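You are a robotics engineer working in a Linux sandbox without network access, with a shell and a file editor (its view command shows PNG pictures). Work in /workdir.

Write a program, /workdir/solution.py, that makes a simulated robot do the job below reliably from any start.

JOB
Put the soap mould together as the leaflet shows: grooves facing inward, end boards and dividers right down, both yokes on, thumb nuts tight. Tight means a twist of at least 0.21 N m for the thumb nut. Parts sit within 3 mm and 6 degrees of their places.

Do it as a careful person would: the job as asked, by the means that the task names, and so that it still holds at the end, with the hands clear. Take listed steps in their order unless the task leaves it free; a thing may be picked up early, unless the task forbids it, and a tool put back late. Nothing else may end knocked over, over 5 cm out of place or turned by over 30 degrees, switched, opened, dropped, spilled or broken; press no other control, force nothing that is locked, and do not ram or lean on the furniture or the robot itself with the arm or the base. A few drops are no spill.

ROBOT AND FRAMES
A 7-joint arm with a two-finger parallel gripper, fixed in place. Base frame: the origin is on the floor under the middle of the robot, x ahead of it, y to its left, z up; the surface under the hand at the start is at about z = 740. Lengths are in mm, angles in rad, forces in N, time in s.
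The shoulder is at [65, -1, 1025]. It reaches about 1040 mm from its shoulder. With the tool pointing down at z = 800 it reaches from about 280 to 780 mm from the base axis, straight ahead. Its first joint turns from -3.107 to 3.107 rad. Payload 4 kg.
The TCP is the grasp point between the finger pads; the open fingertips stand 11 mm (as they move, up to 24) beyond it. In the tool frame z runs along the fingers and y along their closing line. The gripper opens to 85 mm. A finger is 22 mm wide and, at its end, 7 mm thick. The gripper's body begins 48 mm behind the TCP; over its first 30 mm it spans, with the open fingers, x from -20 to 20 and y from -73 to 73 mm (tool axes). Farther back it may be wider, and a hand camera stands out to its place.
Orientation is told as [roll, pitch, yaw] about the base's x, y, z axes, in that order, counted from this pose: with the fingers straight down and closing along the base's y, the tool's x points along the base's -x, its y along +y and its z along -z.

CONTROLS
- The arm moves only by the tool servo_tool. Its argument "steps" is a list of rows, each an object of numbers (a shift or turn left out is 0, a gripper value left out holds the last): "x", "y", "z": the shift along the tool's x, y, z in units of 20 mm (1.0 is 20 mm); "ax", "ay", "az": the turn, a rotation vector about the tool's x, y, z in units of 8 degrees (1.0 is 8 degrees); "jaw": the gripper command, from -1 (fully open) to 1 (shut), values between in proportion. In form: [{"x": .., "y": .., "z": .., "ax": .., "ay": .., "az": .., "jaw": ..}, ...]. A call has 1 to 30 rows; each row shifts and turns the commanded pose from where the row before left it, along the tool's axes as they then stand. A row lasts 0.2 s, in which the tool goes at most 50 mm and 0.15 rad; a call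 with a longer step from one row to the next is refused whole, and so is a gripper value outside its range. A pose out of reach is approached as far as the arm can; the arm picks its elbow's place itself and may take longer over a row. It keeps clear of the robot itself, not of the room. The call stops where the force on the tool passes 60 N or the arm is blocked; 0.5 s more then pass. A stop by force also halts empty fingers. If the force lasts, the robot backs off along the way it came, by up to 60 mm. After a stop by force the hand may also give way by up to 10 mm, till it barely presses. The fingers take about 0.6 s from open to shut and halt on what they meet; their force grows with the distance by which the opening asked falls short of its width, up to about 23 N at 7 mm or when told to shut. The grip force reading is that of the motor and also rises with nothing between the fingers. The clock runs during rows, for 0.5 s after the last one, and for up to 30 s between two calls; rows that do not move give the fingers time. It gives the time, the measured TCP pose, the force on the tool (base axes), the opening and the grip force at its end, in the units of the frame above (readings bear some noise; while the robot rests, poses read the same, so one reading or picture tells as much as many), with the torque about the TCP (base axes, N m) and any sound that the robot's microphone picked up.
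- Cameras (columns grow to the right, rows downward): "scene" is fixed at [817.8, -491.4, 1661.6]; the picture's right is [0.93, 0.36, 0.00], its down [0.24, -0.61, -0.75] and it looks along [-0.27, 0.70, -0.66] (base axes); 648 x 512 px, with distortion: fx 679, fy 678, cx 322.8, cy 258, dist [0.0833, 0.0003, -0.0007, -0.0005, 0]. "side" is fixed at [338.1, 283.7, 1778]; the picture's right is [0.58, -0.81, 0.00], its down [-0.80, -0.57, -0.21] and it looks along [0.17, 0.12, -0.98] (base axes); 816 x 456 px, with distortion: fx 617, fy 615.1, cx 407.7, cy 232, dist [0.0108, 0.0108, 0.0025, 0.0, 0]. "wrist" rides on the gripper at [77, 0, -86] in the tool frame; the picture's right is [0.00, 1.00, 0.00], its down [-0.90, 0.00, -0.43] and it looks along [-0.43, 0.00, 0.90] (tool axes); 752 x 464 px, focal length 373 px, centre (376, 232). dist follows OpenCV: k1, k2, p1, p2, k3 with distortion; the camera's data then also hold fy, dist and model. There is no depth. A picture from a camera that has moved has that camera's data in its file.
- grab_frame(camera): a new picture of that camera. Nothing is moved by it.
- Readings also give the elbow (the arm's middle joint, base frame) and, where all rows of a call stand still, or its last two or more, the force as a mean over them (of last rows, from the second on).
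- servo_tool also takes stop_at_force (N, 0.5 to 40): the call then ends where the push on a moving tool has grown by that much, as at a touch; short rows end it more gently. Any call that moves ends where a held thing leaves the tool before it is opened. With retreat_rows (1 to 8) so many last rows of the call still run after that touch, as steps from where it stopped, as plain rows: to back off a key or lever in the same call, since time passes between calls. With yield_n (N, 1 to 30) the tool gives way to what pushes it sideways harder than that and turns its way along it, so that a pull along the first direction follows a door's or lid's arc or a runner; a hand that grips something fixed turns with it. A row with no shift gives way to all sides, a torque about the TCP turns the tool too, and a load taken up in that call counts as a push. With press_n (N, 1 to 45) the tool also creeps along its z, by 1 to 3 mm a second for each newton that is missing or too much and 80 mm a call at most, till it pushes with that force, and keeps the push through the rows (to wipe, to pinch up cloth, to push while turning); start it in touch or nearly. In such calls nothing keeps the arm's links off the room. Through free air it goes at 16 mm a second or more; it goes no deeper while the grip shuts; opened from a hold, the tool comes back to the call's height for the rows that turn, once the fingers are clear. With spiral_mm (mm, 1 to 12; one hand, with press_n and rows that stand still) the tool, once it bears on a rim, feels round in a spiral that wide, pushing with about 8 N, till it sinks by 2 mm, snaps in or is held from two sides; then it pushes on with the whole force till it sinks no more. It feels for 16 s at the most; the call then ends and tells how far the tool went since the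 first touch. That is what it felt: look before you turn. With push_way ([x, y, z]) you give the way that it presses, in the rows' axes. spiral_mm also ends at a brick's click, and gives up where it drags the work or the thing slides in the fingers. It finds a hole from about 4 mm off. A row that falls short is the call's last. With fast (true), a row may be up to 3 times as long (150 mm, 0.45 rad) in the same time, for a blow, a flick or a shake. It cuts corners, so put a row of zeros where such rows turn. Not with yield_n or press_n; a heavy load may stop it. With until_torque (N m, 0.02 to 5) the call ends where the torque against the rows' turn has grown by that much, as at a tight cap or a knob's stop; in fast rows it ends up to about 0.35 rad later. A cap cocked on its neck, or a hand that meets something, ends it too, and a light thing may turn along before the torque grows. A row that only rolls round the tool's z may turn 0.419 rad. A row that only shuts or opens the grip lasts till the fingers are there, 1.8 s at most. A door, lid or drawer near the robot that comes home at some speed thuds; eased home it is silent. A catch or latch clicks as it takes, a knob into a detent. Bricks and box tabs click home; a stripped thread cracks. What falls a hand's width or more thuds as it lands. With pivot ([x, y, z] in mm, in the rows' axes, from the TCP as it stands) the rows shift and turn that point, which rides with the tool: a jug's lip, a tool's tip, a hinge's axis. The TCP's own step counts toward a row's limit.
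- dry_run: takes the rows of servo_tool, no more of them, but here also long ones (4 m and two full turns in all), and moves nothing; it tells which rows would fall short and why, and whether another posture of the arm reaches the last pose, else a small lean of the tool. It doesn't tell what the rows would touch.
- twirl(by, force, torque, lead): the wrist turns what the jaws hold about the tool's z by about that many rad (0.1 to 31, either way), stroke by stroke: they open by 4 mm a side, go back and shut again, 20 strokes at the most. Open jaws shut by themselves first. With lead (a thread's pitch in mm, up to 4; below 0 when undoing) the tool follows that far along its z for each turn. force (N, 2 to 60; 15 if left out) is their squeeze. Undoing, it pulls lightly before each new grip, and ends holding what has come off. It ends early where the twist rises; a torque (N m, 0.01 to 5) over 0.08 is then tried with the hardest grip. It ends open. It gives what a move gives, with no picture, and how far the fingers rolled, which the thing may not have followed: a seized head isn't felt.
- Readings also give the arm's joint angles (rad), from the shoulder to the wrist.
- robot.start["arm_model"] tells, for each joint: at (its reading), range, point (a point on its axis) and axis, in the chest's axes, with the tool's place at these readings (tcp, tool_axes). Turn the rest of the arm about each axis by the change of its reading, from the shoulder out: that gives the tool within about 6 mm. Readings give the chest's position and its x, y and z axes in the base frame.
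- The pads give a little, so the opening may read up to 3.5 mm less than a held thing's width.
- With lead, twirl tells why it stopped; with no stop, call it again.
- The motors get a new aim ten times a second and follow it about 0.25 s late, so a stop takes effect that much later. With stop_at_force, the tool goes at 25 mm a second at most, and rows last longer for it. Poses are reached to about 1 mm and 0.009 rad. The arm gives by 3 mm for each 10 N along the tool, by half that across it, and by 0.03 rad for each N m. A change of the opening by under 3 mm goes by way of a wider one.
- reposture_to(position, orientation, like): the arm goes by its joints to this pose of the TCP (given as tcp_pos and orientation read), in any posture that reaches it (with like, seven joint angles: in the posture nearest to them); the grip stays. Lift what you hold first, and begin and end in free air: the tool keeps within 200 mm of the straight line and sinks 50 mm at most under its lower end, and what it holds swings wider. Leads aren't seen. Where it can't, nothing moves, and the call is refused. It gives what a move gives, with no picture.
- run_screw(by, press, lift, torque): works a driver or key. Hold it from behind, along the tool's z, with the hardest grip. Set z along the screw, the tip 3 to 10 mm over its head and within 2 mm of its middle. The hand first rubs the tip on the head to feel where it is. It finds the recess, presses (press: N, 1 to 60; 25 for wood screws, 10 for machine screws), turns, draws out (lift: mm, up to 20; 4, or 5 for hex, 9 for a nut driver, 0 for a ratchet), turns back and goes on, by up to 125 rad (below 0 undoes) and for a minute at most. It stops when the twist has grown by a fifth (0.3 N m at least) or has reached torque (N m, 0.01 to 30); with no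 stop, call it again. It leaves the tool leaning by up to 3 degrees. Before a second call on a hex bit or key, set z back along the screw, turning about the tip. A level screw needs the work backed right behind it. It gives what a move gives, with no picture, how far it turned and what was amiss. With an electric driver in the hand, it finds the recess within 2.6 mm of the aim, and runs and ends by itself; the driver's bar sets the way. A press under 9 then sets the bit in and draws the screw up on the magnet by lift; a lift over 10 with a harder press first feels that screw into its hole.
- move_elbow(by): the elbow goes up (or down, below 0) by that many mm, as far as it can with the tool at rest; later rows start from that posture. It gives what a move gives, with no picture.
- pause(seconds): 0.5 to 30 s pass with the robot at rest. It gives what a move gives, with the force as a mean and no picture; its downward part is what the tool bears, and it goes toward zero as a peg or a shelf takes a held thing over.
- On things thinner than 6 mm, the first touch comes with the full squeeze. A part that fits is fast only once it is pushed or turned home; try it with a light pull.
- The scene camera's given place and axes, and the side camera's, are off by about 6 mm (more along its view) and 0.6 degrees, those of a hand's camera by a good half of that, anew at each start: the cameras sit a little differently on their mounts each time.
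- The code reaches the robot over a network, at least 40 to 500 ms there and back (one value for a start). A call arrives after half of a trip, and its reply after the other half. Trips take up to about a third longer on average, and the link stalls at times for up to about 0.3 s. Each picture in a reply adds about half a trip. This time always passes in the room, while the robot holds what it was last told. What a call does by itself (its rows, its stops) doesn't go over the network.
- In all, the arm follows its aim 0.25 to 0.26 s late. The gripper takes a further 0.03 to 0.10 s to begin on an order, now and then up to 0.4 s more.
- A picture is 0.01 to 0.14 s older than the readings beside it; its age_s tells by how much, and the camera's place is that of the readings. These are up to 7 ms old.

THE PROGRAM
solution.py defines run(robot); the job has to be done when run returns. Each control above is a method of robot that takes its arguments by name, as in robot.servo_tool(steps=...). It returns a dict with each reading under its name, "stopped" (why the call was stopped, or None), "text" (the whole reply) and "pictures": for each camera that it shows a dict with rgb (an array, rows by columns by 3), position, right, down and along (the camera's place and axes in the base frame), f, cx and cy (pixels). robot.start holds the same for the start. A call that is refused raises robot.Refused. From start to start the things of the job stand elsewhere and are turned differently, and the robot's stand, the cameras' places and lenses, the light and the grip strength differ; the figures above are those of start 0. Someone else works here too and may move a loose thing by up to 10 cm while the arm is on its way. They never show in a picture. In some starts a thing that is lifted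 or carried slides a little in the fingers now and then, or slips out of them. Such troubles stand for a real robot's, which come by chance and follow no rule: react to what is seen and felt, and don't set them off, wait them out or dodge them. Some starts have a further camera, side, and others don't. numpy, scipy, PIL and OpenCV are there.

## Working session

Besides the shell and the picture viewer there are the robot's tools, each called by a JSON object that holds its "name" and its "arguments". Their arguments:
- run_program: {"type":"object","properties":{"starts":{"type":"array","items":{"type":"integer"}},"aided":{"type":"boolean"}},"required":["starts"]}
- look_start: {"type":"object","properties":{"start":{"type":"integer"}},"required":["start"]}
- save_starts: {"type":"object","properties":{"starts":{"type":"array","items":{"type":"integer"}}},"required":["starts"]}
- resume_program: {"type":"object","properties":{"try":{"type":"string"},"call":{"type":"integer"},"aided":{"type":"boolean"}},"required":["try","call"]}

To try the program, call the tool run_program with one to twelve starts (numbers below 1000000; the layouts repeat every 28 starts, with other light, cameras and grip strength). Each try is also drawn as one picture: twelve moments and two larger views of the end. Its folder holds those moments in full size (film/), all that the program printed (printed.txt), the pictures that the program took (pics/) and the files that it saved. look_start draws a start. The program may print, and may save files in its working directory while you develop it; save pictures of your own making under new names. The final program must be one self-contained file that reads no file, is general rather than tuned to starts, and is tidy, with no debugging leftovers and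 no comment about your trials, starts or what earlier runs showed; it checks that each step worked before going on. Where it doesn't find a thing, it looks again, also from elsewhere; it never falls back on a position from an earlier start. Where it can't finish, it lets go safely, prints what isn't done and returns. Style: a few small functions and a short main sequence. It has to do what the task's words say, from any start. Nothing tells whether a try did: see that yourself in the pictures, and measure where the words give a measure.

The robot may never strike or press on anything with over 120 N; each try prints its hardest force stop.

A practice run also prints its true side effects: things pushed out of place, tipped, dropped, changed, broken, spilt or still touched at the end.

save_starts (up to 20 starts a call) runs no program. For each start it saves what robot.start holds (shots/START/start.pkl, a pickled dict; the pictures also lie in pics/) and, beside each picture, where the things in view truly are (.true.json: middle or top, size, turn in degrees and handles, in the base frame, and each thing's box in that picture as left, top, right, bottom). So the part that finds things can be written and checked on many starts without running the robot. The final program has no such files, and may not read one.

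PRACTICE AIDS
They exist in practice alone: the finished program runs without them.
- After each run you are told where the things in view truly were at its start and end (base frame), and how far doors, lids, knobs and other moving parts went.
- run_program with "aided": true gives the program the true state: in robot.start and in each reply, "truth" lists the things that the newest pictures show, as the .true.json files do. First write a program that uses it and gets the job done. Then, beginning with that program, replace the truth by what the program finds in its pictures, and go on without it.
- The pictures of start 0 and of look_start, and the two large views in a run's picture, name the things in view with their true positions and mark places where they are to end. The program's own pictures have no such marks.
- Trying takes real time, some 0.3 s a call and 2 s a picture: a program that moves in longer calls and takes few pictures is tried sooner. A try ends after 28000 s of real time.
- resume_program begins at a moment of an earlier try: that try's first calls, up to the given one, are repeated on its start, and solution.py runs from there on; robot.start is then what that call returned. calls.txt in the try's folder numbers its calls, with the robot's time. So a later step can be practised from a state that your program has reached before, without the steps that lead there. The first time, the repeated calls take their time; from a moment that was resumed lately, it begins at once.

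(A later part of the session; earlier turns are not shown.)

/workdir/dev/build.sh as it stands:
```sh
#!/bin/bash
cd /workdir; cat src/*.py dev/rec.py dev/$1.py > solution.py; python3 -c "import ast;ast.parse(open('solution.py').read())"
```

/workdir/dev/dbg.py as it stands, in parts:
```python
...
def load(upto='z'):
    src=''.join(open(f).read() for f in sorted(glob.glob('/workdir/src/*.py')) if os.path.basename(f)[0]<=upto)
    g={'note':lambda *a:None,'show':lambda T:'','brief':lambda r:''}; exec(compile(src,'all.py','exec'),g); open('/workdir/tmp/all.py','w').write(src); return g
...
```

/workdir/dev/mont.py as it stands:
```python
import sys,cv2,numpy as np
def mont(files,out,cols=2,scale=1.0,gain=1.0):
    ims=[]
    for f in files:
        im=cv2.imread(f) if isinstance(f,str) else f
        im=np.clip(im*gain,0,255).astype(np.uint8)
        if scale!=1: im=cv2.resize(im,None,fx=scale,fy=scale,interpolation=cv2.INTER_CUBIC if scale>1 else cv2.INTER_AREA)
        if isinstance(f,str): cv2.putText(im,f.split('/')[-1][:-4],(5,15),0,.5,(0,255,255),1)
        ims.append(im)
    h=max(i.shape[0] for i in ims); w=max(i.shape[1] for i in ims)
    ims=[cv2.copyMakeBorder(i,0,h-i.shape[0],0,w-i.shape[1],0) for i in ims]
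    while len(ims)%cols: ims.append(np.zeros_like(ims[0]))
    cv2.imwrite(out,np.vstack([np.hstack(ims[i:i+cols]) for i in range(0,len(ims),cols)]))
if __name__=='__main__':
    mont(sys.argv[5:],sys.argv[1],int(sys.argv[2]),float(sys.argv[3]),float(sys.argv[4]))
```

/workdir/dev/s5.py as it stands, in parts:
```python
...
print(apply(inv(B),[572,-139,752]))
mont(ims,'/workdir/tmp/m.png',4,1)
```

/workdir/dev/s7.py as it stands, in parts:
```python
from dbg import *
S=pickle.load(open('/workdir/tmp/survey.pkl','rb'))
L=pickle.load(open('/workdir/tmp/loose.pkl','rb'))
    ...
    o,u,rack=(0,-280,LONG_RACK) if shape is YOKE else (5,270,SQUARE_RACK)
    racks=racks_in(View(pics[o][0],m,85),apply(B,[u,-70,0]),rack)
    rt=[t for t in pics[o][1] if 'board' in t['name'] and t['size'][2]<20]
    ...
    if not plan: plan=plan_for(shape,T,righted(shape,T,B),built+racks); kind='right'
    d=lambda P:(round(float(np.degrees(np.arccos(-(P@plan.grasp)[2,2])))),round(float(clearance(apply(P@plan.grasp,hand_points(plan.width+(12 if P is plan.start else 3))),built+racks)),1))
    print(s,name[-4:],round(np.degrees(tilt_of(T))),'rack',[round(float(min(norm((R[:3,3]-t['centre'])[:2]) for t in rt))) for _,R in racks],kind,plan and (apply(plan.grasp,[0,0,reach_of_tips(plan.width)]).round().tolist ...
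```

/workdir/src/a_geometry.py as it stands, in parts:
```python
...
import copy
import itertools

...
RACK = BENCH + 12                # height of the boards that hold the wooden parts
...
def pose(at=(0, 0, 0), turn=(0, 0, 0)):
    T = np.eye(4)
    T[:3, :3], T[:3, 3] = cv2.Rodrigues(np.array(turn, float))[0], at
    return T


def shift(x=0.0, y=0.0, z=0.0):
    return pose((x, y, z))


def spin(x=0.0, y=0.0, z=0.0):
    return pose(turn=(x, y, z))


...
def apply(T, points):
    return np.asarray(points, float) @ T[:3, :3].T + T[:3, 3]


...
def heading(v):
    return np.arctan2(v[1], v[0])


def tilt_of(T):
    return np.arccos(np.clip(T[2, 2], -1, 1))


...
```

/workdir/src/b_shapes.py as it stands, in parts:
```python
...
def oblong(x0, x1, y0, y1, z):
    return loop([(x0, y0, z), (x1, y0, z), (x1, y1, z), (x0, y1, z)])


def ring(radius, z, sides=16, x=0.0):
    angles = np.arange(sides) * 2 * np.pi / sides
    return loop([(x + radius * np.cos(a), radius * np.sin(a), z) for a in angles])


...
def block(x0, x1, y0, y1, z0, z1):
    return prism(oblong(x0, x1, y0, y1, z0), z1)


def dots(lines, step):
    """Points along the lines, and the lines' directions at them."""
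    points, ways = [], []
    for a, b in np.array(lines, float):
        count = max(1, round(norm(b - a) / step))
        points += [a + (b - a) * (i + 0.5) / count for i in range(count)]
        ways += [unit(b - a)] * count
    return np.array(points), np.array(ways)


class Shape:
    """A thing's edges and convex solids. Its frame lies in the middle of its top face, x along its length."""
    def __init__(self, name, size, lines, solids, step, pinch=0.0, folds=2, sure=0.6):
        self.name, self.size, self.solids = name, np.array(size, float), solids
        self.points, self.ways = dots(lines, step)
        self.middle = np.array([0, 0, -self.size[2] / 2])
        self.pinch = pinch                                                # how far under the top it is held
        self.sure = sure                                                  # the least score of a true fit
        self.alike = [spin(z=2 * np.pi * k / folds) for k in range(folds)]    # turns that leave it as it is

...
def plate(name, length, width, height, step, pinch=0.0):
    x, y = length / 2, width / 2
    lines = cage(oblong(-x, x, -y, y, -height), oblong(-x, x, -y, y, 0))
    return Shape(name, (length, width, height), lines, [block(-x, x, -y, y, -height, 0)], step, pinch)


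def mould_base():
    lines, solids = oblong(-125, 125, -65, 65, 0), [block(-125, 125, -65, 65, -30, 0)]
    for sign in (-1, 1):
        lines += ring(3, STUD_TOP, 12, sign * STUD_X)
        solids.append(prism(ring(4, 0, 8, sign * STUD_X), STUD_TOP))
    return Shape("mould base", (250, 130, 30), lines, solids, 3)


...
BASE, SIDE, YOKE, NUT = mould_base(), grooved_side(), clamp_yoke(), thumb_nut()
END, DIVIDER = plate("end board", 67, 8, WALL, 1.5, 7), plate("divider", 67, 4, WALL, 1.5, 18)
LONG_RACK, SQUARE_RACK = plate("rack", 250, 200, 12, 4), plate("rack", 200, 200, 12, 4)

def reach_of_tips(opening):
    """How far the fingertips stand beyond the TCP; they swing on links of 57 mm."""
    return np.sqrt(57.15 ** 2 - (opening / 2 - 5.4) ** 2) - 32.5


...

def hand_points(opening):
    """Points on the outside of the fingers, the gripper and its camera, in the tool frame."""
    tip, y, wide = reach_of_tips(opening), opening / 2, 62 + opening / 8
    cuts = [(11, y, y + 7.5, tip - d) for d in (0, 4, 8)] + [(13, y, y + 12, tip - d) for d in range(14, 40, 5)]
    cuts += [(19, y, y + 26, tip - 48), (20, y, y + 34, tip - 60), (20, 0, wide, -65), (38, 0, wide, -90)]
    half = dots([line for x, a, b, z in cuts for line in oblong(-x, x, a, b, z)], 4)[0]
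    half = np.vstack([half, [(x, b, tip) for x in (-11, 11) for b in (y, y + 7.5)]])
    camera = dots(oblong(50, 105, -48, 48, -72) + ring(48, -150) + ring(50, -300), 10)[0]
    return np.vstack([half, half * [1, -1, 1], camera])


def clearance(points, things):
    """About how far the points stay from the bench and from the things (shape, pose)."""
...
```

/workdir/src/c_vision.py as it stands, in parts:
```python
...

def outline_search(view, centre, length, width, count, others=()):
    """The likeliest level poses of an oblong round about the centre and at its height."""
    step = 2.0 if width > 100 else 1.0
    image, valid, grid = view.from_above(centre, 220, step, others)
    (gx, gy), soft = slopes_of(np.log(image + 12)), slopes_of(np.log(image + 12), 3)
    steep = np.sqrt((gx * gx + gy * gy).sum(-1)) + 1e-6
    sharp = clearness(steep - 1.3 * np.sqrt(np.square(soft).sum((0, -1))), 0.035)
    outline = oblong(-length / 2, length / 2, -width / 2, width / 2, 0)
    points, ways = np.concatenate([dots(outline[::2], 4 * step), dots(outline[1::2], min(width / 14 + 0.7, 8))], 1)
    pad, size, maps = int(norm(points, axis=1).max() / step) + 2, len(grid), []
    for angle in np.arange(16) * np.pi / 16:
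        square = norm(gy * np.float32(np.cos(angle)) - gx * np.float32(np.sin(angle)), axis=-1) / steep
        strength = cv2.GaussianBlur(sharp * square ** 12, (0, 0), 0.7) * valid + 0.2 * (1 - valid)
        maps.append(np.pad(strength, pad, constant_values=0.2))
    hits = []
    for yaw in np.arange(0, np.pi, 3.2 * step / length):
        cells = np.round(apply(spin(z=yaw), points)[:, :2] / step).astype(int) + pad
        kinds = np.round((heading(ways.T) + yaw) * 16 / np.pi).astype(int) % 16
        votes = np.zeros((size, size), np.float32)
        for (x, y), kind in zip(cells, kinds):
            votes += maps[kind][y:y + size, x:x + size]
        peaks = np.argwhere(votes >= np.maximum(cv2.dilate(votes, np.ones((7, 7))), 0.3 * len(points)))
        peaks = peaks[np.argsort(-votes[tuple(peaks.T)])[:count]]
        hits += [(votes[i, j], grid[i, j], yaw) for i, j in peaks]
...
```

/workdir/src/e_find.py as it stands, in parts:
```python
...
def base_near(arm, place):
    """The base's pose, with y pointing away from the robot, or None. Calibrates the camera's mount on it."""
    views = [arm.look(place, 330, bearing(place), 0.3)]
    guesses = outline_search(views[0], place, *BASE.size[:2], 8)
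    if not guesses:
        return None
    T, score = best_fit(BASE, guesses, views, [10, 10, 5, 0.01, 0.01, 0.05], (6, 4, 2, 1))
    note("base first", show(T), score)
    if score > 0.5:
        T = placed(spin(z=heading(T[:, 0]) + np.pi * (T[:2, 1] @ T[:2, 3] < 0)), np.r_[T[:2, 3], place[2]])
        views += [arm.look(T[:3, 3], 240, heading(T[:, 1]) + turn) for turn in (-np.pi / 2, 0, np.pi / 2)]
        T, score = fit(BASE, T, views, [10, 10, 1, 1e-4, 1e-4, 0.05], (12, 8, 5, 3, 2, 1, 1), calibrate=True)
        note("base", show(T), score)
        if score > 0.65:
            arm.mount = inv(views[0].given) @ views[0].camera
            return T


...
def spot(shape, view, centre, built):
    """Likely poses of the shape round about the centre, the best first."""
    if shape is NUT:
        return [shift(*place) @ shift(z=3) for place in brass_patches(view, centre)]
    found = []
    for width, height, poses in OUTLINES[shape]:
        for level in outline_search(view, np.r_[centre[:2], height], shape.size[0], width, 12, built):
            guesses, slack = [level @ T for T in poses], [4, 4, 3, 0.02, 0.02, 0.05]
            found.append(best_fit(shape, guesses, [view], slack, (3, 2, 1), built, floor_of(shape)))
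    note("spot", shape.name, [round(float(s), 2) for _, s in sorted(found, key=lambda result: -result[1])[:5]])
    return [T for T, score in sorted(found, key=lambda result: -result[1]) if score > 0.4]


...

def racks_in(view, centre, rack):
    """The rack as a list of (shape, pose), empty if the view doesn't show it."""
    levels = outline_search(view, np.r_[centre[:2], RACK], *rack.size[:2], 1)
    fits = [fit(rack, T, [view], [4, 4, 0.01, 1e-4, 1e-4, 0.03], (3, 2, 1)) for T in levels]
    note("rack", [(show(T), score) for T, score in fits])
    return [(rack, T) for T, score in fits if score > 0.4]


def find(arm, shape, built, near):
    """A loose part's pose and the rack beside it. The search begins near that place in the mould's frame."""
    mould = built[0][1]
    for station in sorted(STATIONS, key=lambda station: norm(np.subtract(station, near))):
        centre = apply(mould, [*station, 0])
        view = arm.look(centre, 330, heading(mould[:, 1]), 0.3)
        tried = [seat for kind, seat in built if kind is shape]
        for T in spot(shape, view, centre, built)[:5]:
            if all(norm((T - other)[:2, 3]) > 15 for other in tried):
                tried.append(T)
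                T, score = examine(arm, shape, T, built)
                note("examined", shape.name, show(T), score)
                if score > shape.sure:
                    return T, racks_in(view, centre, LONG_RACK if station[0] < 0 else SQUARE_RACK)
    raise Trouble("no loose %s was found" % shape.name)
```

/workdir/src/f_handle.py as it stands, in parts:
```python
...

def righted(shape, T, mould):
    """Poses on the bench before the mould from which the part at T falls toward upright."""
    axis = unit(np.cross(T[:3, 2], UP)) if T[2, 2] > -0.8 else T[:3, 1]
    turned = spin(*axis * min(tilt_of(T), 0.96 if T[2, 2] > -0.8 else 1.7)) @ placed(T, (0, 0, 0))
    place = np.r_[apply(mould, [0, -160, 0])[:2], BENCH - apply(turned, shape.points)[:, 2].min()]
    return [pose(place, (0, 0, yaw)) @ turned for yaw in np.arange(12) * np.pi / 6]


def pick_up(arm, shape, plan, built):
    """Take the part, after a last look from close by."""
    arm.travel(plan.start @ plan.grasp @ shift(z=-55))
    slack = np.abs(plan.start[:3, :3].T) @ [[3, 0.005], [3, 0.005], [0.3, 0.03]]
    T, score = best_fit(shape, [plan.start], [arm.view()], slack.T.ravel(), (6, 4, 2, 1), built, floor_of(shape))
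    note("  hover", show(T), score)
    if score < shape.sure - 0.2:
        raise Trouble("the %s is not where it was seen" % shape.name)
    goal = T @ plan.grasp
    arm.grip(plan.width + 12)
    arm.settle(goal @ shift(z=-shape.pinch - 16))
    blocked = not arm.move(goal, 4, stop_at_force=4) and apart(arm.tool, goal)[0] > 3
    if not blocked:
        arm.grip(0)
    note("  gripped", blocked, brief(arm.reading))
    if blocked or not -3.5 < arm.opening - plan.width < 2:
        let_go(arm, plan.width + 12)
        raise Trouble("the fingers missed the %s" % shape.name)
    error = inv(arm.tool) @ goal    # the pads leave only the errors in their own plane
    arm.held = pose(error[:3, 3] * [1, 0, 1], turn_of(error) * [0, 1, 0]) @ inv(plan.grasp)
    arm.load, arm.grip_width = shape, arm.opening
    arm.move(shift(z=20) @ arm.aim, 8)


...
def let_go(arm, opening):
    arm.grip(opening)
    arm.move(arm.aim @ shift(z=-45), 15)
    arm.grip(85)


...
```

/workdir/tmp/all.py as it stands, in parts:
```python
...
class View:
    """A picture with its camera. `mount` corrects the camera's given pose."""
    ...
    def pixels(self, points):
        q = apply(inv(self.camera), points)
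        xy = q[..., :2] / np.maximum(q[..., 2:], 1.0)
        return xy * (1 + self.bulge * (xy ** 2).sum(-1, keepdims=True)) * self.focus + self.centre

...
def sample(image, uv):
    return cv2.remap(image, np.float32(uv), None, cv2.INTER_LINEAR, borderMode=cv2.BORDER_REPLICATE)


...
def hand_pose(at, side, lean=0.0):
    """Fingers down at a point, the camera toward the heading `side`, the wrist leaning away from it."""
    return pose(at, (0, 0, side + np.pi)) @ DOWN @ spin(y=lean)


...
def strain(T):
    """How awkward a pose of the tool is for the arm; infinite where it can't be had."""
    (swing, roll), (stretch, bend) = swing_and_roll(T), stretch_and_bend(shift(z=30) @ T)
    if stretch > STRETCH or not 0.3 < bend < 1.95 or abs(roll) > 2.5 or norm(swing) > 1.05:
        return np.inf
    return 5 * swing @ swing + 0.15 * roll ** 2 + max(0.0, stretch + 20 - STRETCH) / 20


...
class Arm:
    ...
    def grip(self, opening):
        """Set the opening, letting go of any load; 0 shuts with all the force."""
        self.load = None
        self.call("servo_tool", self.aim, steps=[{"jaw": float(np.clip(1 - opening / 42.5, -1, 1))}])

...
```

```bash
cd /workdir/dev; cat > s8.py <<'EOF'
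from dbg import *
import json
S=pickle.load(open('/workdir/tmp/survey.pkl','rb'))
for st in (0,5,13):
  th=json.load(open(f'/workdir/shots/{st}/pics/000_scene.true.json'))['things']
  for r in th:
    if r['size'][2]==12:
        R=pose(r['centre'],(0,0,np.radians(r['yaw'])))
        print(st,r['name'],r['size'],[(t['name'][:3],apply(inv(R),t['centre'])[:2].round().tolist()) for t in th if t['size'][2]==55 and norm(np.subtract(t['centre'],r['centre']))<120])
ims=[]
for s,o,u in((24,0,-280),(7,5,270),(23,5,270)):
    m,B,pics=S[s]; v=View(pics[o][0],m,85)
    r=min([t for t in pics[o][1] if t['size'][2]==12],key=lambda t:norm(apply(B,[u,0,0])-t['centre']))
    R=pose(r['centre'][:2]+[752],(0,0,np.radians(r['yaw'])))
    xs=np.arange(-140,140,.5); G=apply(R,np.stack([*np.meshgrid(xs,-xs),np.zeros((560,560))],-1))
    im=np.clip(sample(v.rgb,v.pixels(G))[...,::-1]*1.3,0,255).astype(np.uint8).copy()
    for k in range(-140,140,20): cv2.line(im,(2*k+280,275),(2*k+280,285),(0,0,255)); cv2.line(im,(275,2*k+280),(285,2*k+280),(0,0,255))
    ims.append(im)
mont(ims,'/workdir/tmp/m.png',3,1)
EOF
python3 s8.py
```

```text
0 sides board [250.0, 200.0, 12.0] [('gro', [-0.0, 0.0]), ('gro', [0.0, 55.0])]
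5 dividers board [200.0, 200.0, 12.0] [('end', [-50.0, -1.0]), ('div', [49.0, 0.0]), ('end', [-50.0, 54.0]), ('div', [49.0, 55.0])]
13 sides board [250.0, 200.0, 12.0] [('gro', [0.0, 0.0]), ('gro', [-0.0, 54.0])]
```

View /workdir/tmp/m.png

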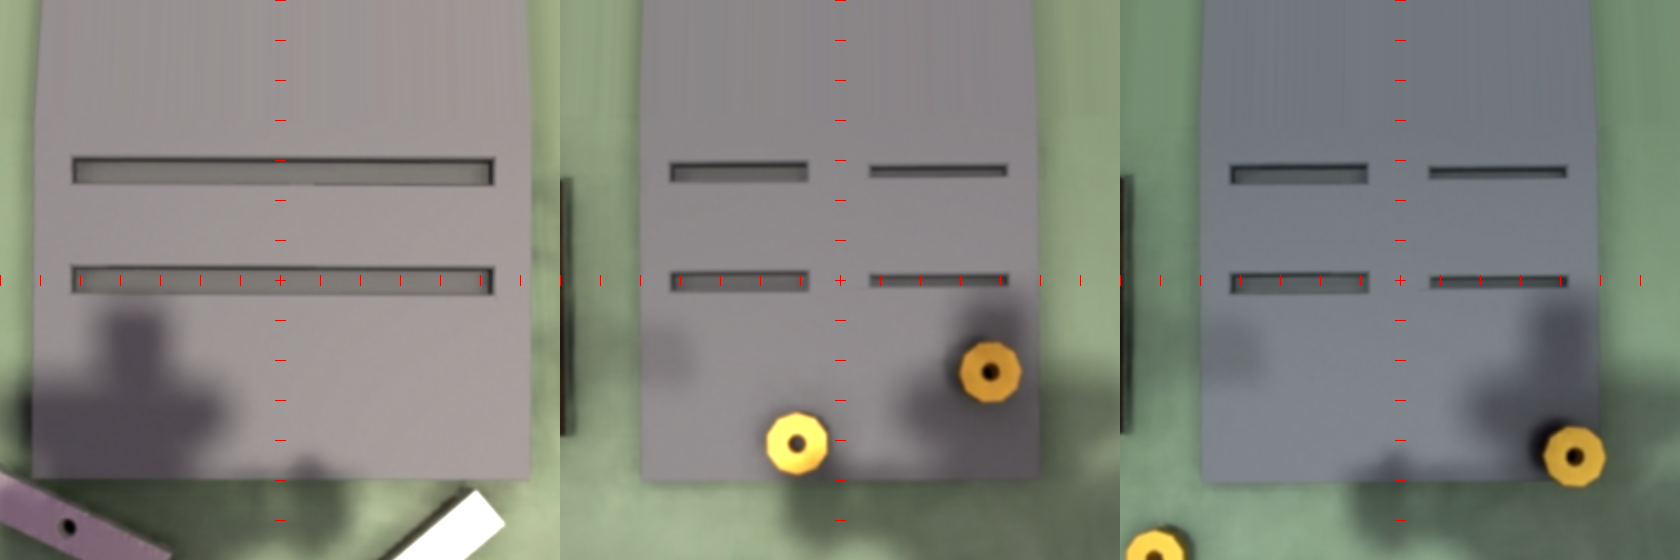

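```bash
cd /workdir; python3 - <<'EOF'
p='src/b_shapes.py'; s=open(p).read()
s=s.replace('''def dots(lines, step):''','''def dots(lines, step, least=1):''').replace("count = max(1, round","count = max(least, round")
s=s.replace("self.name, self.size, self.solids = name, np.array(size, float), solids","self.name, self.size, self.lines, self.solids = name, np.array(size, float), lines, solids")
s=s.replace('''def mould_base():''','''def rack(length, slots):
    """A board with two rows of slots, each slot given by its ends and its width."""
    lines = oblong(-length / 2, length / 2, -100, 100, 0)
    lines += [line for a, b, width in slots for y in (0, 55) for line in oblong(a, b, y - width / 2, y + width / 2, 0)]
    return Shape("rack", (length, 200, 12), lines, [block(-length / 2, length / 2, -100, 100, -12, 0)], 4)


def mould_base():''')
s=s.replace('plate("rack", 250, 200, 12, 4), plate("rack", 200, 200, 12, 4)','rack(250, [(-106, 106, 14)]), rack(200, [(-84.5, -15.5, 10), (15, 84, 6)])')
s=s.replace('''def ring(radius''','''def outline(length, width):
    return oblong(-length / 2, length / 2, -width / 2, width / 2, 0)


def ring(radius''')
s=s.replace("lines = oblong(-length / 2, length / 2, -100, 100, 0)","lines = outline(length, 200)").replace("oblong(-125, 125, -65, 65, 0), [block","outline(250, 130), [block")
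open(p,'w').write(s)
p='src/c_vision.py'; s=open(p).read()
s=s.replace('''def outline_search(view, centre, length, width, count, others=()):
    """The likeliest level poses of an oblong round about the centre and at its height."""
    step = 2.0 if width > 100 else 1.0
''','''def outline_search(view, centre, lines, count, step=1.0, others=(), yaws=(0, np.pi)):
    """The likeliest level poses of a flat outline round about the centre and at its height."""
''')
s=s.replace('''    outline = oblong(-length / 2, length / 2, -width / 2, width / 2, 0)
    points, ways = np.concatenate([dots(outline[::2], 4 * step), dots(outline[1::2], min(width / 14 + 0.7, 8))], 1)
''','''    points, ways = dots(lines, 4 * step, least=7)
''').replace("np.arange(0, np.pi, 3.2 * step / length)","np.arange(*yaws, 1.6 / pad)")
open(p,'w').write(s)
p='src/e_find.py'; s=open(p).read()
s=s.replace("outline_search(views[0], place, *BASE.size[:2], 8)","outline_search(views[0], place, outline(*BASE.size[:2]), 8, 2.0)")
s=s.replace("np.r_[centre[:2], height], shape.size[0], width, 12, built)","np.r_[centre[:2], height], outline(shape.size[0], width), 12, 1.0, built)")
s=s.replace('''def racks_in(view, centre, rack):''','''def racks_in(view, centre, rack, yaw):''')
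s=s.replace('''    levels = outline_search(view, np.r_[centre[:2], RACK], *rack.size[:2], 1)''','''    levels = outline_search(view, np.r_[centre[:2], RACK], rack.lines, 1, 1.0, yaws=(yaw - 0.4, yaw + 0.4))''')
s=s.replace("racks_in(view, centre, LONG_RACK if station[0] < 0 else SQUARE_RACK)","racks_in(view, centre, LONG_RACK if station[0] < 0 else SQUARE_RACK, heading(mould[:, 0]))")
open(p,'w').write(s)
p='src/f_handle.py'; s=open(p).read()
a=s.index('Plan = '); b=s.index('def righted')
s=s[:a]+'''# start, goal: the part's poses; grasp: the tool's pose in the part's frame; play: how much wider the fingers open
Plan = collections.namedtuple("Plan", "start grasp width play goal")

NUDGES = [(0, 0), (0, 1), (0, -1), (1, 0), (-1, 0), (1, 1), (-1, -1), (1, -1), (-1, 1), (0, 2), (0, -2)]


def grasps_of(shape, T):
    """(cost, plan without a goal) for the ways to take the part at T."""
    frame, width = shift(z=-shape.pinch), shape.size[1]
    if shape is YOKE and abs(T[2, 1]) > 0.7:    # on its side it is held across its thickness
        frame, width = frame @ spin(x=-np.sign(T[2, 1]) * np.pi / 2) @ shift(z=6), 10
    places = (0, 14, -14, 29, -29) if shape is YOKE else (0,)
    for along, side, lean in itertools.product(places, (0, np.pi), np.arange(-31, 32) / 10):
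        grasp = frame @ hand_pose((along, 0, 0), side, lean) @ shift(z=-reach_of_tips(width))
        effort = strain(T @ grasp) + abs(along) / 14
        for beyond, cost in ((8, 0), (5, 0.8), (3, 2), (1, 5)) if effort < np.inf else ():
            for play in (12, 7):
                yield effort + cost + (play < 12), Plan(T, grasp @ shift(z=beyond), width, play, None)


def crowding(tool, opening, things):
    """The cost of having the hand there; infinite where it would touch one of the things."""
    room = clearance(apply(tool, hand_points(opening)), things)
    return max(0.0, 2.5 - room) if room > 0 else np.inf


def plan_for(shape, T, goals, things):
    """The easiest way to bring the part at T to one of the goals with the hand clear of the things, or None."""
    options = [option for turn in shape.alike[:max(1, len(shape.alike) // 2)] for option in grasps_of(shape, T @ turn)]
    best, choice = np.inf, None
    for cost, plan in sorted(options, key=lambda option: option[0]):
        if cost >= best:
            break
        cost += crowding(plan.start @ plan.grasp, plan.width + plan.play, things)
        for goal in [goal @ inv(T) @ plan.start for goal in goals if cost < best]:
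            total = cost + strain(goal @ plan.grasp)
            if total < best:
                total += crowding(goal @ plan.grasp, plan.width + 3, things)
            if total < best:
                best, choice = total, plan._replace(goal=goal)
    return choice


'''+s[b:]
s=s.replace("arm.grip(plan.width + 12)","arm.grip(plan.width + plan.play)").replace("let_go(arm, plan.width + 12)","let_go(arm, plan.width + plan.play)")
open(p,'w').write(s)
p='src/b_shapes.py'; s=open(p).read()
s=s.replace("def hand_points(opening):","@functools.lru_cache(64)\ndef hand_points(opening):")
open(p,'w').write(s)
p='src/a_geometry.py'; s=open(p).read()
s=s.replace("import itertools","import functools\nimport itertools")
open(p,'w').write(s)
p='dev/s7.py'; s=open(p).read()
s=s.replace("apply(B,[u,-70,0]),rack)","apply(B,[u,-70,0]),rack,heading(B[:,0]))").replace("(12 if P","(plan.play if P")
s=s.replace("    print(s,","    if tilt_of(T)>.09 or kind!='direct' or not racks or min(norm((racks[0][1][:3,3]-t['centre'])[:2]) for t in rt)>2: print(s,")
open(p,'w').write(s)
EOF
cd dev; python3 s7.py; python3 s6.py 2>&1 | tail -3
```

```text
1 yoke 8 rack [1] direct ([0.0, -0.0, -13.0], (8, 8.9), (0, 1.9)) 0.3s
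1 yoke 7 rack [1] direct ([-0.0, 0.0, -10.0], (3, 2.3), (6, 1.9)) 0.4s
1  nut 90 rack [0] direct ([4.0, -0.0, -8.0], (44, 3.5), (46, 6.3)) 1.4s
12 yoke 6 rack [1] direct ([-0.0, 0.0, -8.0], (6, 2.2), (0, 1.9)) 0.4s
7 yoke 90 rack [1] right ([-28.0, -2.0, -5.0], (6, 0.1), (55, 3.0)) 1.5s
8  nut 57 rack [1] direct ([3.0, -0.0, -12.0], (34, 2.0), (23, 6.1)) 0.7s
9 yoke 17 rack [1] direct ([0.0, -0.0, -10.0], (17, 2.5), (0, 1.9)) 0.3s
11 yoke 7 rack [1] direct ([0.0, -0.0, -10.0], (4, 1.6), (6, 1.9)) 0.4s
11  nut 58 rack [1] direct ([2.0, -0.0, -9.0], (30, 2.7), (29, 8.1)) 0.8s
21 yoke 8 rack [2] direct ([0.0, -0.0, -10.0], (5, 1.8), (6, 1.9)) 0.4s
21 yoke 7 rack [2] direct ([0.0, -0.0, -10.0], (2, 2.4), (6, 1.9)) 0.4s
21  nut 19 rack [2] direct ([-1.0, 0.0, -10.0], (15, 2.4), (11, 10.7)) 0.5s
23 yoke 7 rack [2] direct ([0.0, -0.0, -10.0], (2, 1.6), (6, 1.9)) 0.5s
23 yoke 94 rack [2] right ([0.0, -2.0, -5.0], (4, 4.8), (51, 4.2)) 2.5s
17 yoke 7 rack [] direct ([-0.0, 0.0, -13.0], (7, 8.6), (0, 1.9)) 0.3s
17 yoke 5 rack [] direct ([-0.0, 0.0, -13.0], (5, 12.5), (0, 1.9)) 0.3s
                                                ~~~~^^^^^^^^^^^^^^^^^
  File "all.py", line 639, in spot
KeyError: <Shape object at 0x7f85898587c0>
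```

```bash
cd /workdir/dev; cat > s9.py <<'EOF'
from dbg import *
L=pickle.load(open('/workdir/tmp/loose.pkl','rb'))
for s,name,T,R,B in L:
    if s==7 and 'yoke' in name and tilt_of(T)>1:
        X=inv(B)@T
        for x in(-52,-28,0,28,52): print(x,apply(X,[[x,0,0],[x,0,-10],[x,0,-17]]).round(1).tolist())
        print(apply(inv(B)@R[0][1],[[125,-100,0],[125,100,0]]))
print(np.array([reach_of_tips(o) for o in (0,10,22,40,85)]))
EOF
python3 s9.py
```

```text
-52 [[-141.9, -98.3, -19.4], [-151.9, -97.2, -19.4], [-158.8, -96.4, -19.4]]
-28 [[-139.3, -74.5, -19.3], [-149.2, -73.4, -19.2], [-156.2, -72.6, -19.2]]
0 [[-136.1, -46.7, -19.1], [-146.1, -45.5, -19.1], [-153.0, -44.8, -19.0]]
28 [[-133.0, -18.8, -18.9], [-142.9, -17.7, -18.9], [-149.9, -16.9, -18.9]]
52 [[-130.3, 5.0, -18.7], [-140.3, 6.1, -18.7], [-147.2, 6.9, -18.7]]Traceback (most recent call last):
  File "/workdir/dev/s9.py", line 7, in <module>
    print(apply(inv(B)@R[0][1],[[125,-100,0],[125,100,0]]))
          ~~~~~^^^^^^^^^^^^^^^^^^^^^^^^^^^^^^^^^^^^^^^^^^^
  File "all.py", line 52, in apply
IndexError: too many indices for array: array is 1-dimensional, but 2 were indexed
```

```bash
cd /workdir; sed -i 's/return max(0.0, 2.5 - room) if room > 0 else np.inf/return max(0.0, 2.5 - room) ** 2 if room > 0 else np.inf/' src/f_handle.py; cd dev; python3 s7.py | grep right; cd ..; dev/build.sh full; wc -l solution.py
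```

```text
7 yoke 90 rack [1] right ([-28.0, 1.0, -5.0], (12, 1.2), (56, 4.1)) 1.6s
23 yoke 94 rack [2] right ([0.0, -2.0, -5.0], (4, 4.8), (51, 4.2)) 2.5s
956 solution.py
```

{"name": "run_program", "arguments": {"starts": [1,7], "aided": true}}

```text
start 1: the program ran to its end; ended at 1183 s after 421 calls; force stops 0; side effects: none; picture: runs/011_start1/film.png
truly, at the start (base frame, mm): grooved side middle [657.0, 349.0, 771.0], turned -87.0 degrees; end board middle [658.0, -177.0, 771.0], turned -90.0 degrees; divider middle [658.0, -277.0, 771.0], turned -90.0 degrees; clamp yoke middle [518.0, 476.0, 755.0], turned -37.0 degrees; grooved side middle [712.0, 352.0, 771.0], turned 93.0 degrees; end board middle [713.0, -177.0, 771.0], turned -90.0 degrees; divider middle [713.0, -277.0, 771.0], turned -90.0 degrees; clamp yoke middle [605.0, 251.0, 757.0], turned -59.0 degrees; thumb nut middle [540.0, -108.0, 747.0], turned 162.0 degrees; thumb nut middle [542.0, -284.0, 754.0], turned -96.0 degrees; dividers board middle [658.0, -227.0, 746.0], turned -90.0 degrees
truly, at the end (base frame, mm): grooved side middle [607.0, 37.0, 789.0], turned -90.0 degrees; end board middle [644.0, -26.0, 797.0], turned 0.0 degrees; divider middle [643.0, 16.0, 797.0], turned 0.0 degrees; clamp yoke middle [643.0, 128.0, 818.0], turned 0.0 degrees; grooved side middle [679.0, 37.0, 789.0], turned 90.0 degrees; end board middle [643.0, 102.0, 797.0], turned 0.0 degrees; divider middle [644.0, 59.0, 797.0], turned 0.0 degrees; clamp yoke middle [643.0, -53.0, 818.0], turned 1.0 degrees; thumb nut middle [643.0, 128.0, 834.0], turned 142.0 degrees; thumb nut middle [643.0, -52.0, 834.0], turned 66.0 degrees; mould base middle [643.0, 38.0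, 791.0], turned -90.0 degrees; dividers board middle [657.0, -228.0, 746.0], turned -90.0 degrees; mould leaflet middle [954.0, 55.0, 873.0], turned -94.0 degrees
truly, parts that move: shipping carton back wall turns from 90 (shut) to 0 (open) degrees: 178 at the start, 178 to 178 on the way, 178 at the end; shipping carton back bottom flap turns from 90 (shut) to 0 (open) degrees: 0 at the start, 0 to 0 on the way, 0 at the end; shipping carton back top flap turns from 90 (shut) to 0 (open) degrees: 0 at the start, 0 to 0 on the way, 0 at the end
The mould is together and both thumb nuts are tight.

start 7: the program ran to its end; ended at 1655 s after 710 calls; force stops 0; side effects: none; picture: runs/011_start7/film.png
truly, at the start (base frame, mm): grooved side middle [627.0, -229.0, 771.0], turned -137.0 degrees; end board middle [269.0, -590.0, 771.0], turned -135.0 degrees; divider middle [199.0, -661.0, 771.0], turned -135.0 degrees; clamp yoke middle [548.0, -87.0, 748.0], turned 23.0 degrees; grooved side middle [664.0, -269.0, 771.0], turned 43.0 degrees; end board middle [308.0, -629.0, 771.0], turned -135.0 degrees; divider middle [238.0, -700.0, 771.0], turned -135.0 degrees; clamp yoke middle [481.0, -293.0, 751.0], turned 128.0 degrees; thumb nut middle [191.0, -553.0, 759.0], turned 46.0 degrees; thumb nut middle [148.0, -642.0, 759.0], turned 137.0 degrees; dividers board middle [234.0, -626.0, 746.0], turned -135.0 degrees; mould base middle [411.0, -428.0, 791.0], turned -135.0 degrees
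truly, at the end (base frame, mm): grooved side middle [436.0, -452.0, 789.0], turned 45.0 degrees; end board middle [455.0, -381.0, 797.0], turned -45.0 degrees; divider middle [395.0, -441.0, 797.0], turned -45.0 degrees; clamp yoke middle [474.0, -363.0, 818.0], turned -46.0 degrees; grooved side middle [385.0, -401.0, 789.0], turned -135.0 degrees; end board middle [365.0, -472.0, 797.0], turned -45.0 degrees; divider middle [425.0, -411.0, 797.0], turned -45.0 degrees; clamp yoke middle [346.0, -491.0, 818.0], turned 135.0 degrees; thumb nut middle [474.0, -363.0, 834.0], turned 84.0 degrees; thumb nut middle [347.0, -491.0, 834.0], turned 46.0 degrees; mould base middle [410.0, -427.0, 791.0], turned -135.0 degrees; sides board middle [626.0, -229.0, 746.0], turned -137.0 degrees; mould leaflet middle [665.0, -624.0, 873.0], turned -137.0 degrees; dividers board middle [231.0, -623.0, 746.0], turned -136.0 degrees
Trying again: the clamp yoke does not go into its place
solution.py:413: RuntimeWarning: invalid value encountered in sqrt
  forearm = cos * arm / stretch - np.sqrt(1 - cos ** 2) * unit(UP - arm[2] * arm / stretch ** 2)
Trying again: the clamp yoke does not go into its place
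The mould is together and both thumb nuts are tight.
```

```bash
cd /workdir; grep -v "^spot\|^rack\|^  plan" runs/011_start1/notes.txt | cut -c1-150 | awk '/clamp yoke/{f=1} f' | grep -v twirl | head -60; grep twirl runs/011_start1/notes.txt | cut -c1-700 | tail -2
```

```text
examined clamp yoke [604.6 249.8 765. ] yaw 120.7 z [ 0.   -0.12  0.99] 0.716115644474568
  hover [604.5 250.7 764.8] yaw 120.9 z [-0.   -0.12  0.99] 0.7920280596948281
  gripped False time=471.0 tcp_p=[604.0, 250.7, 778.4] force=[0.3, -0.5, -0.3] wrist=[0.01, 0.02, -0.01] gripp=21.7 grip_=24.6 stopp=None
  hold [-0.85 -0.24 -0.05] [ 0.11  0.   -0.21] 0.55
  lowered (0, 0) 5 [0.9  0.09 2.67] [0.1, -0.5, 0.1]
  lowered (0, 0) 9 [0.88 0.22 2.48] [-0.2, 0.0, 1.0]
  seated [0.37 0.18 0.5 ] [-0.01  0.92  0.99] 0.75
examined clamp yoke [656.5 157.  760.8] yaw -0.0 z [0.01 0.01 1.  ] 0.4645198837857002
examined clamp yoke [517.2 476.2 763.4] yaw 142.6 z [-0.12  0.05  0.99] 0.768926745253036
  hover [517.1 476.7 762.7] yaw 142.6 z [-0.12  0.05  0.99] 0.7852160769976293
  gripped False time=546.4 tcp_p=[516.2, 476.0, 773.6] force=[0.0, 0.3, 0.5] wrist=[-0.01, -0.06, 0.02] gripp=22.0 grip_=24.8 stopp=None
  hold [-0.21 -0.52  0.59] [ 0.37 -0.    0.01] 0.64
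  lowered (0, 0) 5 [ 0.43 -0.06  5.35] [0.0, -0.2, 0.3]
  lowered (0, 0) 9 [ 0.53 -0.26  5.35] [-0.3, 0.0, 1.9]
  hold [-0.25  0.25 -0.23] [ 0.36 -0.    0.15] 0.65
  lowered (0, 1) 5 [0.07 0.77 5.11] [-0.3, -0.5, 0.3]
  lowered (0, 1) 9 [0.04 0.61 5.01] [-0.5, 0.2, 1.1]
  hold [0.46 0.   0.21] [0.32 0.   0.06] 0.66
  lowered (0, -1) 5 [ 0.03 -0.98  0.83] [0.4, -0.9, -0.2]
  lowered (0, -1) 9 [ 0.03 -0.98  0.83] [0.4, -0.9, -0.2]
  seated [-0.57 -0.47  0.28] [-3.81  0.86  0.12] 0.8
examined thumb nut [ 540.3 -107.8  756.1] yaw 144.1 z [-0.02  0.01  1.  ] 0.7159876219230443
  hover [ 540.3 -107.9  756. ] yaw 179.9 z [-0.02  0.01  1.  ] 0.684530378698509
  gripped False time=635.2 tcp_p=[539.2, -107.7, 767.1] force=[0.5, 0.4, 0.0] wrist=[0.02, -0.04, -0.01] gripp=30.0 grip_=24.9 stopp=None
  hold [-0.6   0.19  0.66] [-0.05 -0.01  0.09] 0.63
  lowered (0, 0) 5 [-0.61  0.45  1.15] [1.1, 0.5, -0.4]
  lowered (0, 0) 9 [-0.61  0.45  1.15] [1.1, 0.5, -0.4]
  seated [0.07 0.14 0.15] [0.94 2.37 1.76] 0.74
examined thumb nut [ 534.3 -282.9  754.7] yaw -69.4 z [-1.    0.09 -0.01] 0.6455169647366732
  hover [ 534.2 -283.1  754.7] yaw -68.2 z [-0.99  0.1  -0.01] 0.6093977907922258
  gripped False time=700.5 tcp_p=[530.5, -282.5, 767.3] force=[1.1, 1.1, -0.2] wrist=[-0.01, 0.03, 0.05] gripp=29.9 grip_=24.8 stopp=None
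  hold [0.41 0.73 0.75] [-0.09 -0.02  0.07] 0.62
  lowered (0, 0) 5 [-0.59  1.06  0.36] [-0.5, -0.7, 0.0]
  seated [-0.03  0.24  1.02] [-3.38 -1.45 -0.58] 0.7
  seated [0.26 0.13 7.78] [-0.07  2.99 -0.11] 0.72
  probe0 time=938.1 tcp_p=[642.4, 128.1, 855.7] force=[-0.4, 0.2, 0.0] wrist=[0.04, -0.08, -0.02] gripp=28.4 grip_=24.6 stopp=None
  probe -0.599 time=939.1 tcp_p=[642.4, 128.1, 855.7] force=[0.1, 0.1, 0.0] wrist=[-0.04, 0.04, 0.22] gripp=28.4 grip_=25.0 stopp=None
  probe -0.62 time=940.2 tcp_p=[642.2, 128.2, 855.7] force=[2.5, 0.7, 0.8] wrist=[0.04, -0.14, 0.27] gripp=28.7 grip_=24.4 stopp=None
  probe -0.642 time=941.2 tcp_p=[642.1, 128.3, 855.7] force=[0.5, 0.4, 1.4] wrist=[-0.04, 0.1, 0.26] gripp=28.7 grip_=25.1 stopp=None
  probe -0.662 time=942.3 tcp_p=[642.2, 128.2, 855.6] force=[-2.4, 0.2, 2.3] wrist=[0.05, -0.08, 0.31] gripp=28.7 grip_=24.9 stopp=None
  probe -0.683 time=943.3 tcp_p=[642.3, 128.2, 855.6] force=[-2.2, -1.3, 3.6] wrist=[0.1, -0.16, 0.29] gripp=28.7 grip_=25.3 stopp=None
  probe -0.695 time=944.4 tcp_p=[642.3, 128.3, 855.6] force=[1.4, 0.1, -0.2] wrist=[-0.12, 0.18, 0.27] gripp=28.7 grip_=25.0 stopp=None
  seated [ 0.03 -0.07  0.4 ] [ 0.59  1.12 -2.68] 0.69
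  seated [0.21 0.31 7.83] [-0.67 -1.44 -3.89] 0.71
  probe0 time=1166.3 tcp_p=[642.4, -52.1, 860.1] force=[-0.4, 0.0, 0.1] wrist=[0.08, 0.01, -0.04] gripp=28.3 grip_=24.4 stopp=None
  probe -0.71 time=1167.3 tcp_p=[642.4, -52.1, 860.1] force=[-0.7, -0.1, 0.7] wrist=[0.08, 0.02, 0.18] gripp=28.3 grip_=24.4 stopp=None
  probe -0.732 time=1168.4 tcp_p=[642.5, -52.1, 860.1] force=[0.2, 0.3, -0.1] wrist=[0.04, -0.02, 0.18] gripp=28.7 grip_=25.7 stopp=None
  probe -0.749 time=1169.4 tcp_p=[642.5, -52.2, 860.1] force=[-0.2, 2.4, 0.5] wrist=[0.01, 0.06, 0.33] gripp=28.7 grip_=24.8 stopp=None
  probe -0.77 time=1170.5 tcp_p=[642.7, -52.4, 860.1] force=[0.2, 2.4, -0.1] wrist=[0.01, 0.04, 0.38] gripp=28.7 grip_=25.4 stopp=None
  probe -0.79 time=1171.5 tcp_p=[642.8, -52.5, 860.1] force=[1.5, 1.7, -0.4] wrist=[0.04, -0.04, 0.26] gripp=28.7 grip_=25.1 stopp=None
  probe -0.812 time=1172.5 tcp_p=[642.8, -52.5, 860.1] force=[-0.3, 2.8, -0.5] wrist=[0.08, -0.07, 0.29] gripp=29.3 grip_=24.4 stopp=None
  seated [0.   0.24 0.28] [ -2.29  -0.03 -10.91] 0.73
  twirl time: 1096.6 tcp_pos: [643.8, -52.1, 861.6] orientation: [-0.006, -0.011, -0.173] force: [-0.2, 0.2, -0.1] mean force: [0.01, -0.3, 0.01] wrist_torque: [-0.01, 0.03, -0.04] gripper_width: 45.0 grip_force: 0.1 joint angles: [0.284, 0.899, 0.773, 1.262, -0.621, 1.208, -2.812] elbow: [380.1, 89.5, 1280.8] chest position: [-0.0, -0.1, 1024.9] chest axes: [[1.0, 0.0, 0.0], [0.0, 1.0, 0.0], [0.0, 0.0, 1.0]] fingers rolled: 13.09 strokes: 5 [{'name': 'thumb nut', 'centre': [643.0, 128.0, 834.0], 'size': [30.0, 29.0, 15.0], 'yaw': 142.0, 'tilt': 0, 'foot_top_z': [827.0, 842.0]}, {'name': 'thumb nut', 'centre': [643.0, -52.0, 836.0], 'size': [30.0, 29.0, 15.0], 'yaw': -61.0, 'tilt': 0, 'foot_
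  twirl time: 1162.7 tcp_pos: [642.4, -52.1, 860.1] orientation: [-0.005, 0.002, 2.442] force: [0.1, 0.2, 0.2] mean force: [-0.16, -0.07, -0.21] wrist_torque: [0.01, 0.0, -0.02] gripper_width: 45.0 grip_force: 0.0 joint angles: [-0.017, 0.81, 0.147, 1.246, -0.124, 1.091, -0.522] elbow: [365.9, -10.4, 1312.4] chest position: [-0.0, -0.1, 1024.9] chest axes: [[1.0, 0.0, 0.0], [0.0, 1.0, 0.0], [0.0, 0.0, 1.0]] fingers rolled: 10.577 strokes: 6 stopped: the twist at the wrist rose to the torque asked for [{'name': 'thumb nut', 'centre': [643.0, 128.0, 834.0], 'size': [30.0, 29.0, 15.0], 'yaw': 142.0, 'tilt': 0, 'foot_top_z': [827.0, 842.0]}, {'name': 'thumb nut', 'centre': [643.0, -52.0, 834.0],
```

```bash
cd /workdir; awk '/spot clamp yoke/{f=1} f' runs/011_start7/notes.txt | grep -v "^  hold\|probe\|twirl" | cut -c1-170 | head -64
```

```text
spot clamp yoke [0.7, 0.67, 0.63, 0.49, 0.47]
examined clamp yoke [548.2 -86.9 756.7] yaw 23.3 z [-0.01  0.01  1.  ] 0.8127190561788794
rack [('[ 625.8 -227.9  752. ] yaw -137.3 z [ 0. -0.  1.]', np.float64(0.7743200559124357))]
  plan (array([ 0.  , -0.  , 11.37]), array([-0.,  0., -1.]), array([ 1., -0., -0.])) 220
  hover [548.2 -87.2 756.6] yaw 23.3 z [-0.01  0.01  1.  ] 0.8087012765666362
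  gripped False time=446.2 tcp_p=[548.3, -86.9, 767.2] force=[0.3, 0.1, 0.4] wrist=[0.02, -0.02, 0.03] gripp=21.9 grip_=27.5 stopp=None
  lowered (0, 0) 5 [-1.1  -0.91  9.27] [1.2, -1.2, -0.7]
  lowered (0, 0) 9 [-0.77 -0.43  5.27] [0.9, 0.6, 0.3]
  lowered (0, 1) 5 [-1.23  0.81  9.77] [-0.2, -1.1, 0.1]
  lowered (0, 1) 9 [-1.23  0.81  9.77] [0.0, -1.2, 0.5]
  lowered (0, -1) 5 [ 0.07 -1.18  9.93] [0.9, -0.3, 0.7]
  lowered (0, -1) 9 [-0.12 -1.13 10.03] [0.3, 0.5, -0.8]
  lowered (1, 0) 5 [ 1.68  0.02 24.52] [-0.6, 0.9, 0.6]
  lowered (1, 0) 9 [ 1.75  0.09 24.52] [0.1, 0.2, 0.4]
  lowered (-1, 0) 5 [-1.43 -0.33  9.64] [0.4, 0.0, -0.2]
  lowered (-1, 0) 9 [-1.49 -0.35  9.63] [1.1, -2.2, -0.6]
  lowered (1, 1) 5 [ 1.22  1.13 24.31] [-1.0, 0.8, -0.4]
  lowered (1, 1) 9 [ 1.17  1.2  24.01] [-1.6, 0.1, 1.1]
  lowered (-1, -1) 5 [-1.34 -0.98  9.89] [1.0, -0.4, 1.2]
  lowered (-1, -1) 9 [ 0.31 -1.19  9.89] [-0.4, 0.1, -0.4]
  lowered (1, -1) 5 [ 0.87 -1.19  9.9 ] [0.4, 1.1, 1.0]
  lowered (1, -1) 9 [ 0.87 -1.19  9.9 ] [1.3, 1.2, 0.3]
  lowered (-1, 1) 5 [-0.7   0.99  9.9 ] [-0.4, 0.6, 1.1]
  lowered (-1, 1) 9 [0.57 0.85 9.9 ] [-0.6, 0.2, 0.1]
  lowered (0, 2) 5 [ 0.24  2.74 24.58] [0.5, 0.5, 0.1]
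  lowered (0, 2) 9 [-0.11  2.39 24.58] [0.1, -0.3, 0.1]
  lowered (0, -2) 5 [ 0.33 -2.67 24.88] [-1.0, 0.3, 0.6]
  lowered (0, -2) 9 [ 0.26 -2.6  24.88] [-0.7, -1.0, -0.1]
  lowered (0, 0) 5 [0.16 0.84 0.6 ] [0.4, 0.1, 0.5]
  lowered (0, 0) 9 [0.16 0.84 0.6 ] [0.4, 0.1, 0.5]
TROUBLE the clamp yoke does not go into its place 327 time=603.5 tcp_p=[546.9, -84.6, 810.6] force=[-0.6, -0.8, 0.3] wrist=[-0.01, 0.01, -0.01] gripp=85.2 grip_=0.1 stopp
  seated [-1.08  1.07 -0.93] [0.79 1.4  1.2 ] 0.18
  seated [-0.1  -0.1   3.58] [ 3.92 -3.94 -2.69] 0.2
spot clamp yoke [0.88, 0.73, 0.72, 0.51, 0.5]
examined clamp yoke [548.5 -86.3 756.9] yaw 23.2 z [-0.01  0.01  1.  ] 0.8113676996283103
rack [('[ 625.5 -227.9  752. ] yaw -137.2 z [-0. -0.  1.]', np.float64(0.7960938029074075))]
  plan (array([ 0.  , -0.  , 11.37]), array([-0.,  0., -1.]), array([ 1., -0., -0.])) 344
  hover [548.3 -86.5 756.6] yaw 23.2 z [-0.01  0.01  1.  ] 0.8154782546992755
  gripped False time=661.6 tcp_p=[547.8, -86.0, 766.8] force=[0.6, -0.7, 0.2] wrist=[-0.01, -0.04, 0.01] gripp=22.2 grip_=27.8 stopp=None
  lowered (0, 0) 5 [0.3  0.4  4.94] [0.1, 0.1, -1.0]
  lowered (0, 0) 9 [0.23 0.53 0.34] [1.7, 0.5, 3.4]
  seated [-0.15 -0.38  0.01] [ 1.81 -0.99 -0.73] 0.83
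spot clamp yoke [0.68, 0.48, 0.46, 0.46, 0.39]
examined clamp yoke [ 474.5 -298.4  750.5] yaw -51.5 z [-0.78 -0.62 -0.01] 0.6967740452154273
rack [('[ 625.6 -227.9  752. ] yaw -137.3 z [ 0. -0.  1.]', np.float64(0.7606448225941391))]
  plan None 378
  hover [ 474.6 -298.5  750.4] yaw -51.7 z [-0.79 -0.62 -0.01] 0.7283863222200868
  gripped False time=730.7 tcp_p=[459.1, -269.4, 775.8] force=[-0.4, 0.1, -0.5] wrist=[-0.03, 0.01, -0.01] gripp=9.9 grip_=27.6 stopp=None
  lowered (0, 0) 5 [-0.31 -0.61 -0.41] [1.4, 0.1, -0.2]
  lowered (0, 0) 9 [-0.31 -0.61 -0.41] [1.4, 0.1, -0.2]
spot clamp yoke [0.82, 0.57, 0.51, 0.41, 0.29]
examined clamp yoke [ 308.2 -303.4  756.7] yaw 127.6 z [-0.01 -0.    1.  ] 0.7933763649469495
rack []
  plan (array([-0.  ,  0.  , 11.37]), array([ 0., -0., -1.]), array([-1.,  0., -0.])) 407
  hover [ 308.4 -303.5  756.8] yaw 127.6 z [-0.01 -0.    1.  ] 0.7961450209810512
  gripped False time=789.7 tcp_p=[308.9, -303.7, 768.5] force=[0.4, -0.3, 0.1] wrist=[-0.05, -0.01, -0.02] gripp=22.1 grip_=27.6 stopp=None
  lowered (0, 0) 5 [0.16 0.65 3.93] [0.0, -0.2, 0.9]
  lowered (0, 0) 9 [0.18 0.84 3.03] [-0.7, -0.2, -1.5]
  lowered (0, 1) 5 [0.07 0.95 9.68] [1.3, -0.2, -0.4]
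  lowered (0, 1) 9 [-0.27  0.93  9.68] [0.4, 0.8, 0.8]
  lowered (0, -1) 5 [-0.16 -0.81  9.5 ] [-1.1, -0.7, 0.1]
  lowered (0, -1) 9 [-0.58 -0.81  9.5 ] [-0.5, 0.4, 1.0]
  lowered (1, 0) 5 [ 0.78 -0.61  9.46] [-0.4, -1.2, -0.7]
  lowered (1, 0) 9 [ 0.75 -0.54  4.16] [0.1, -0.4, 0.9]
```

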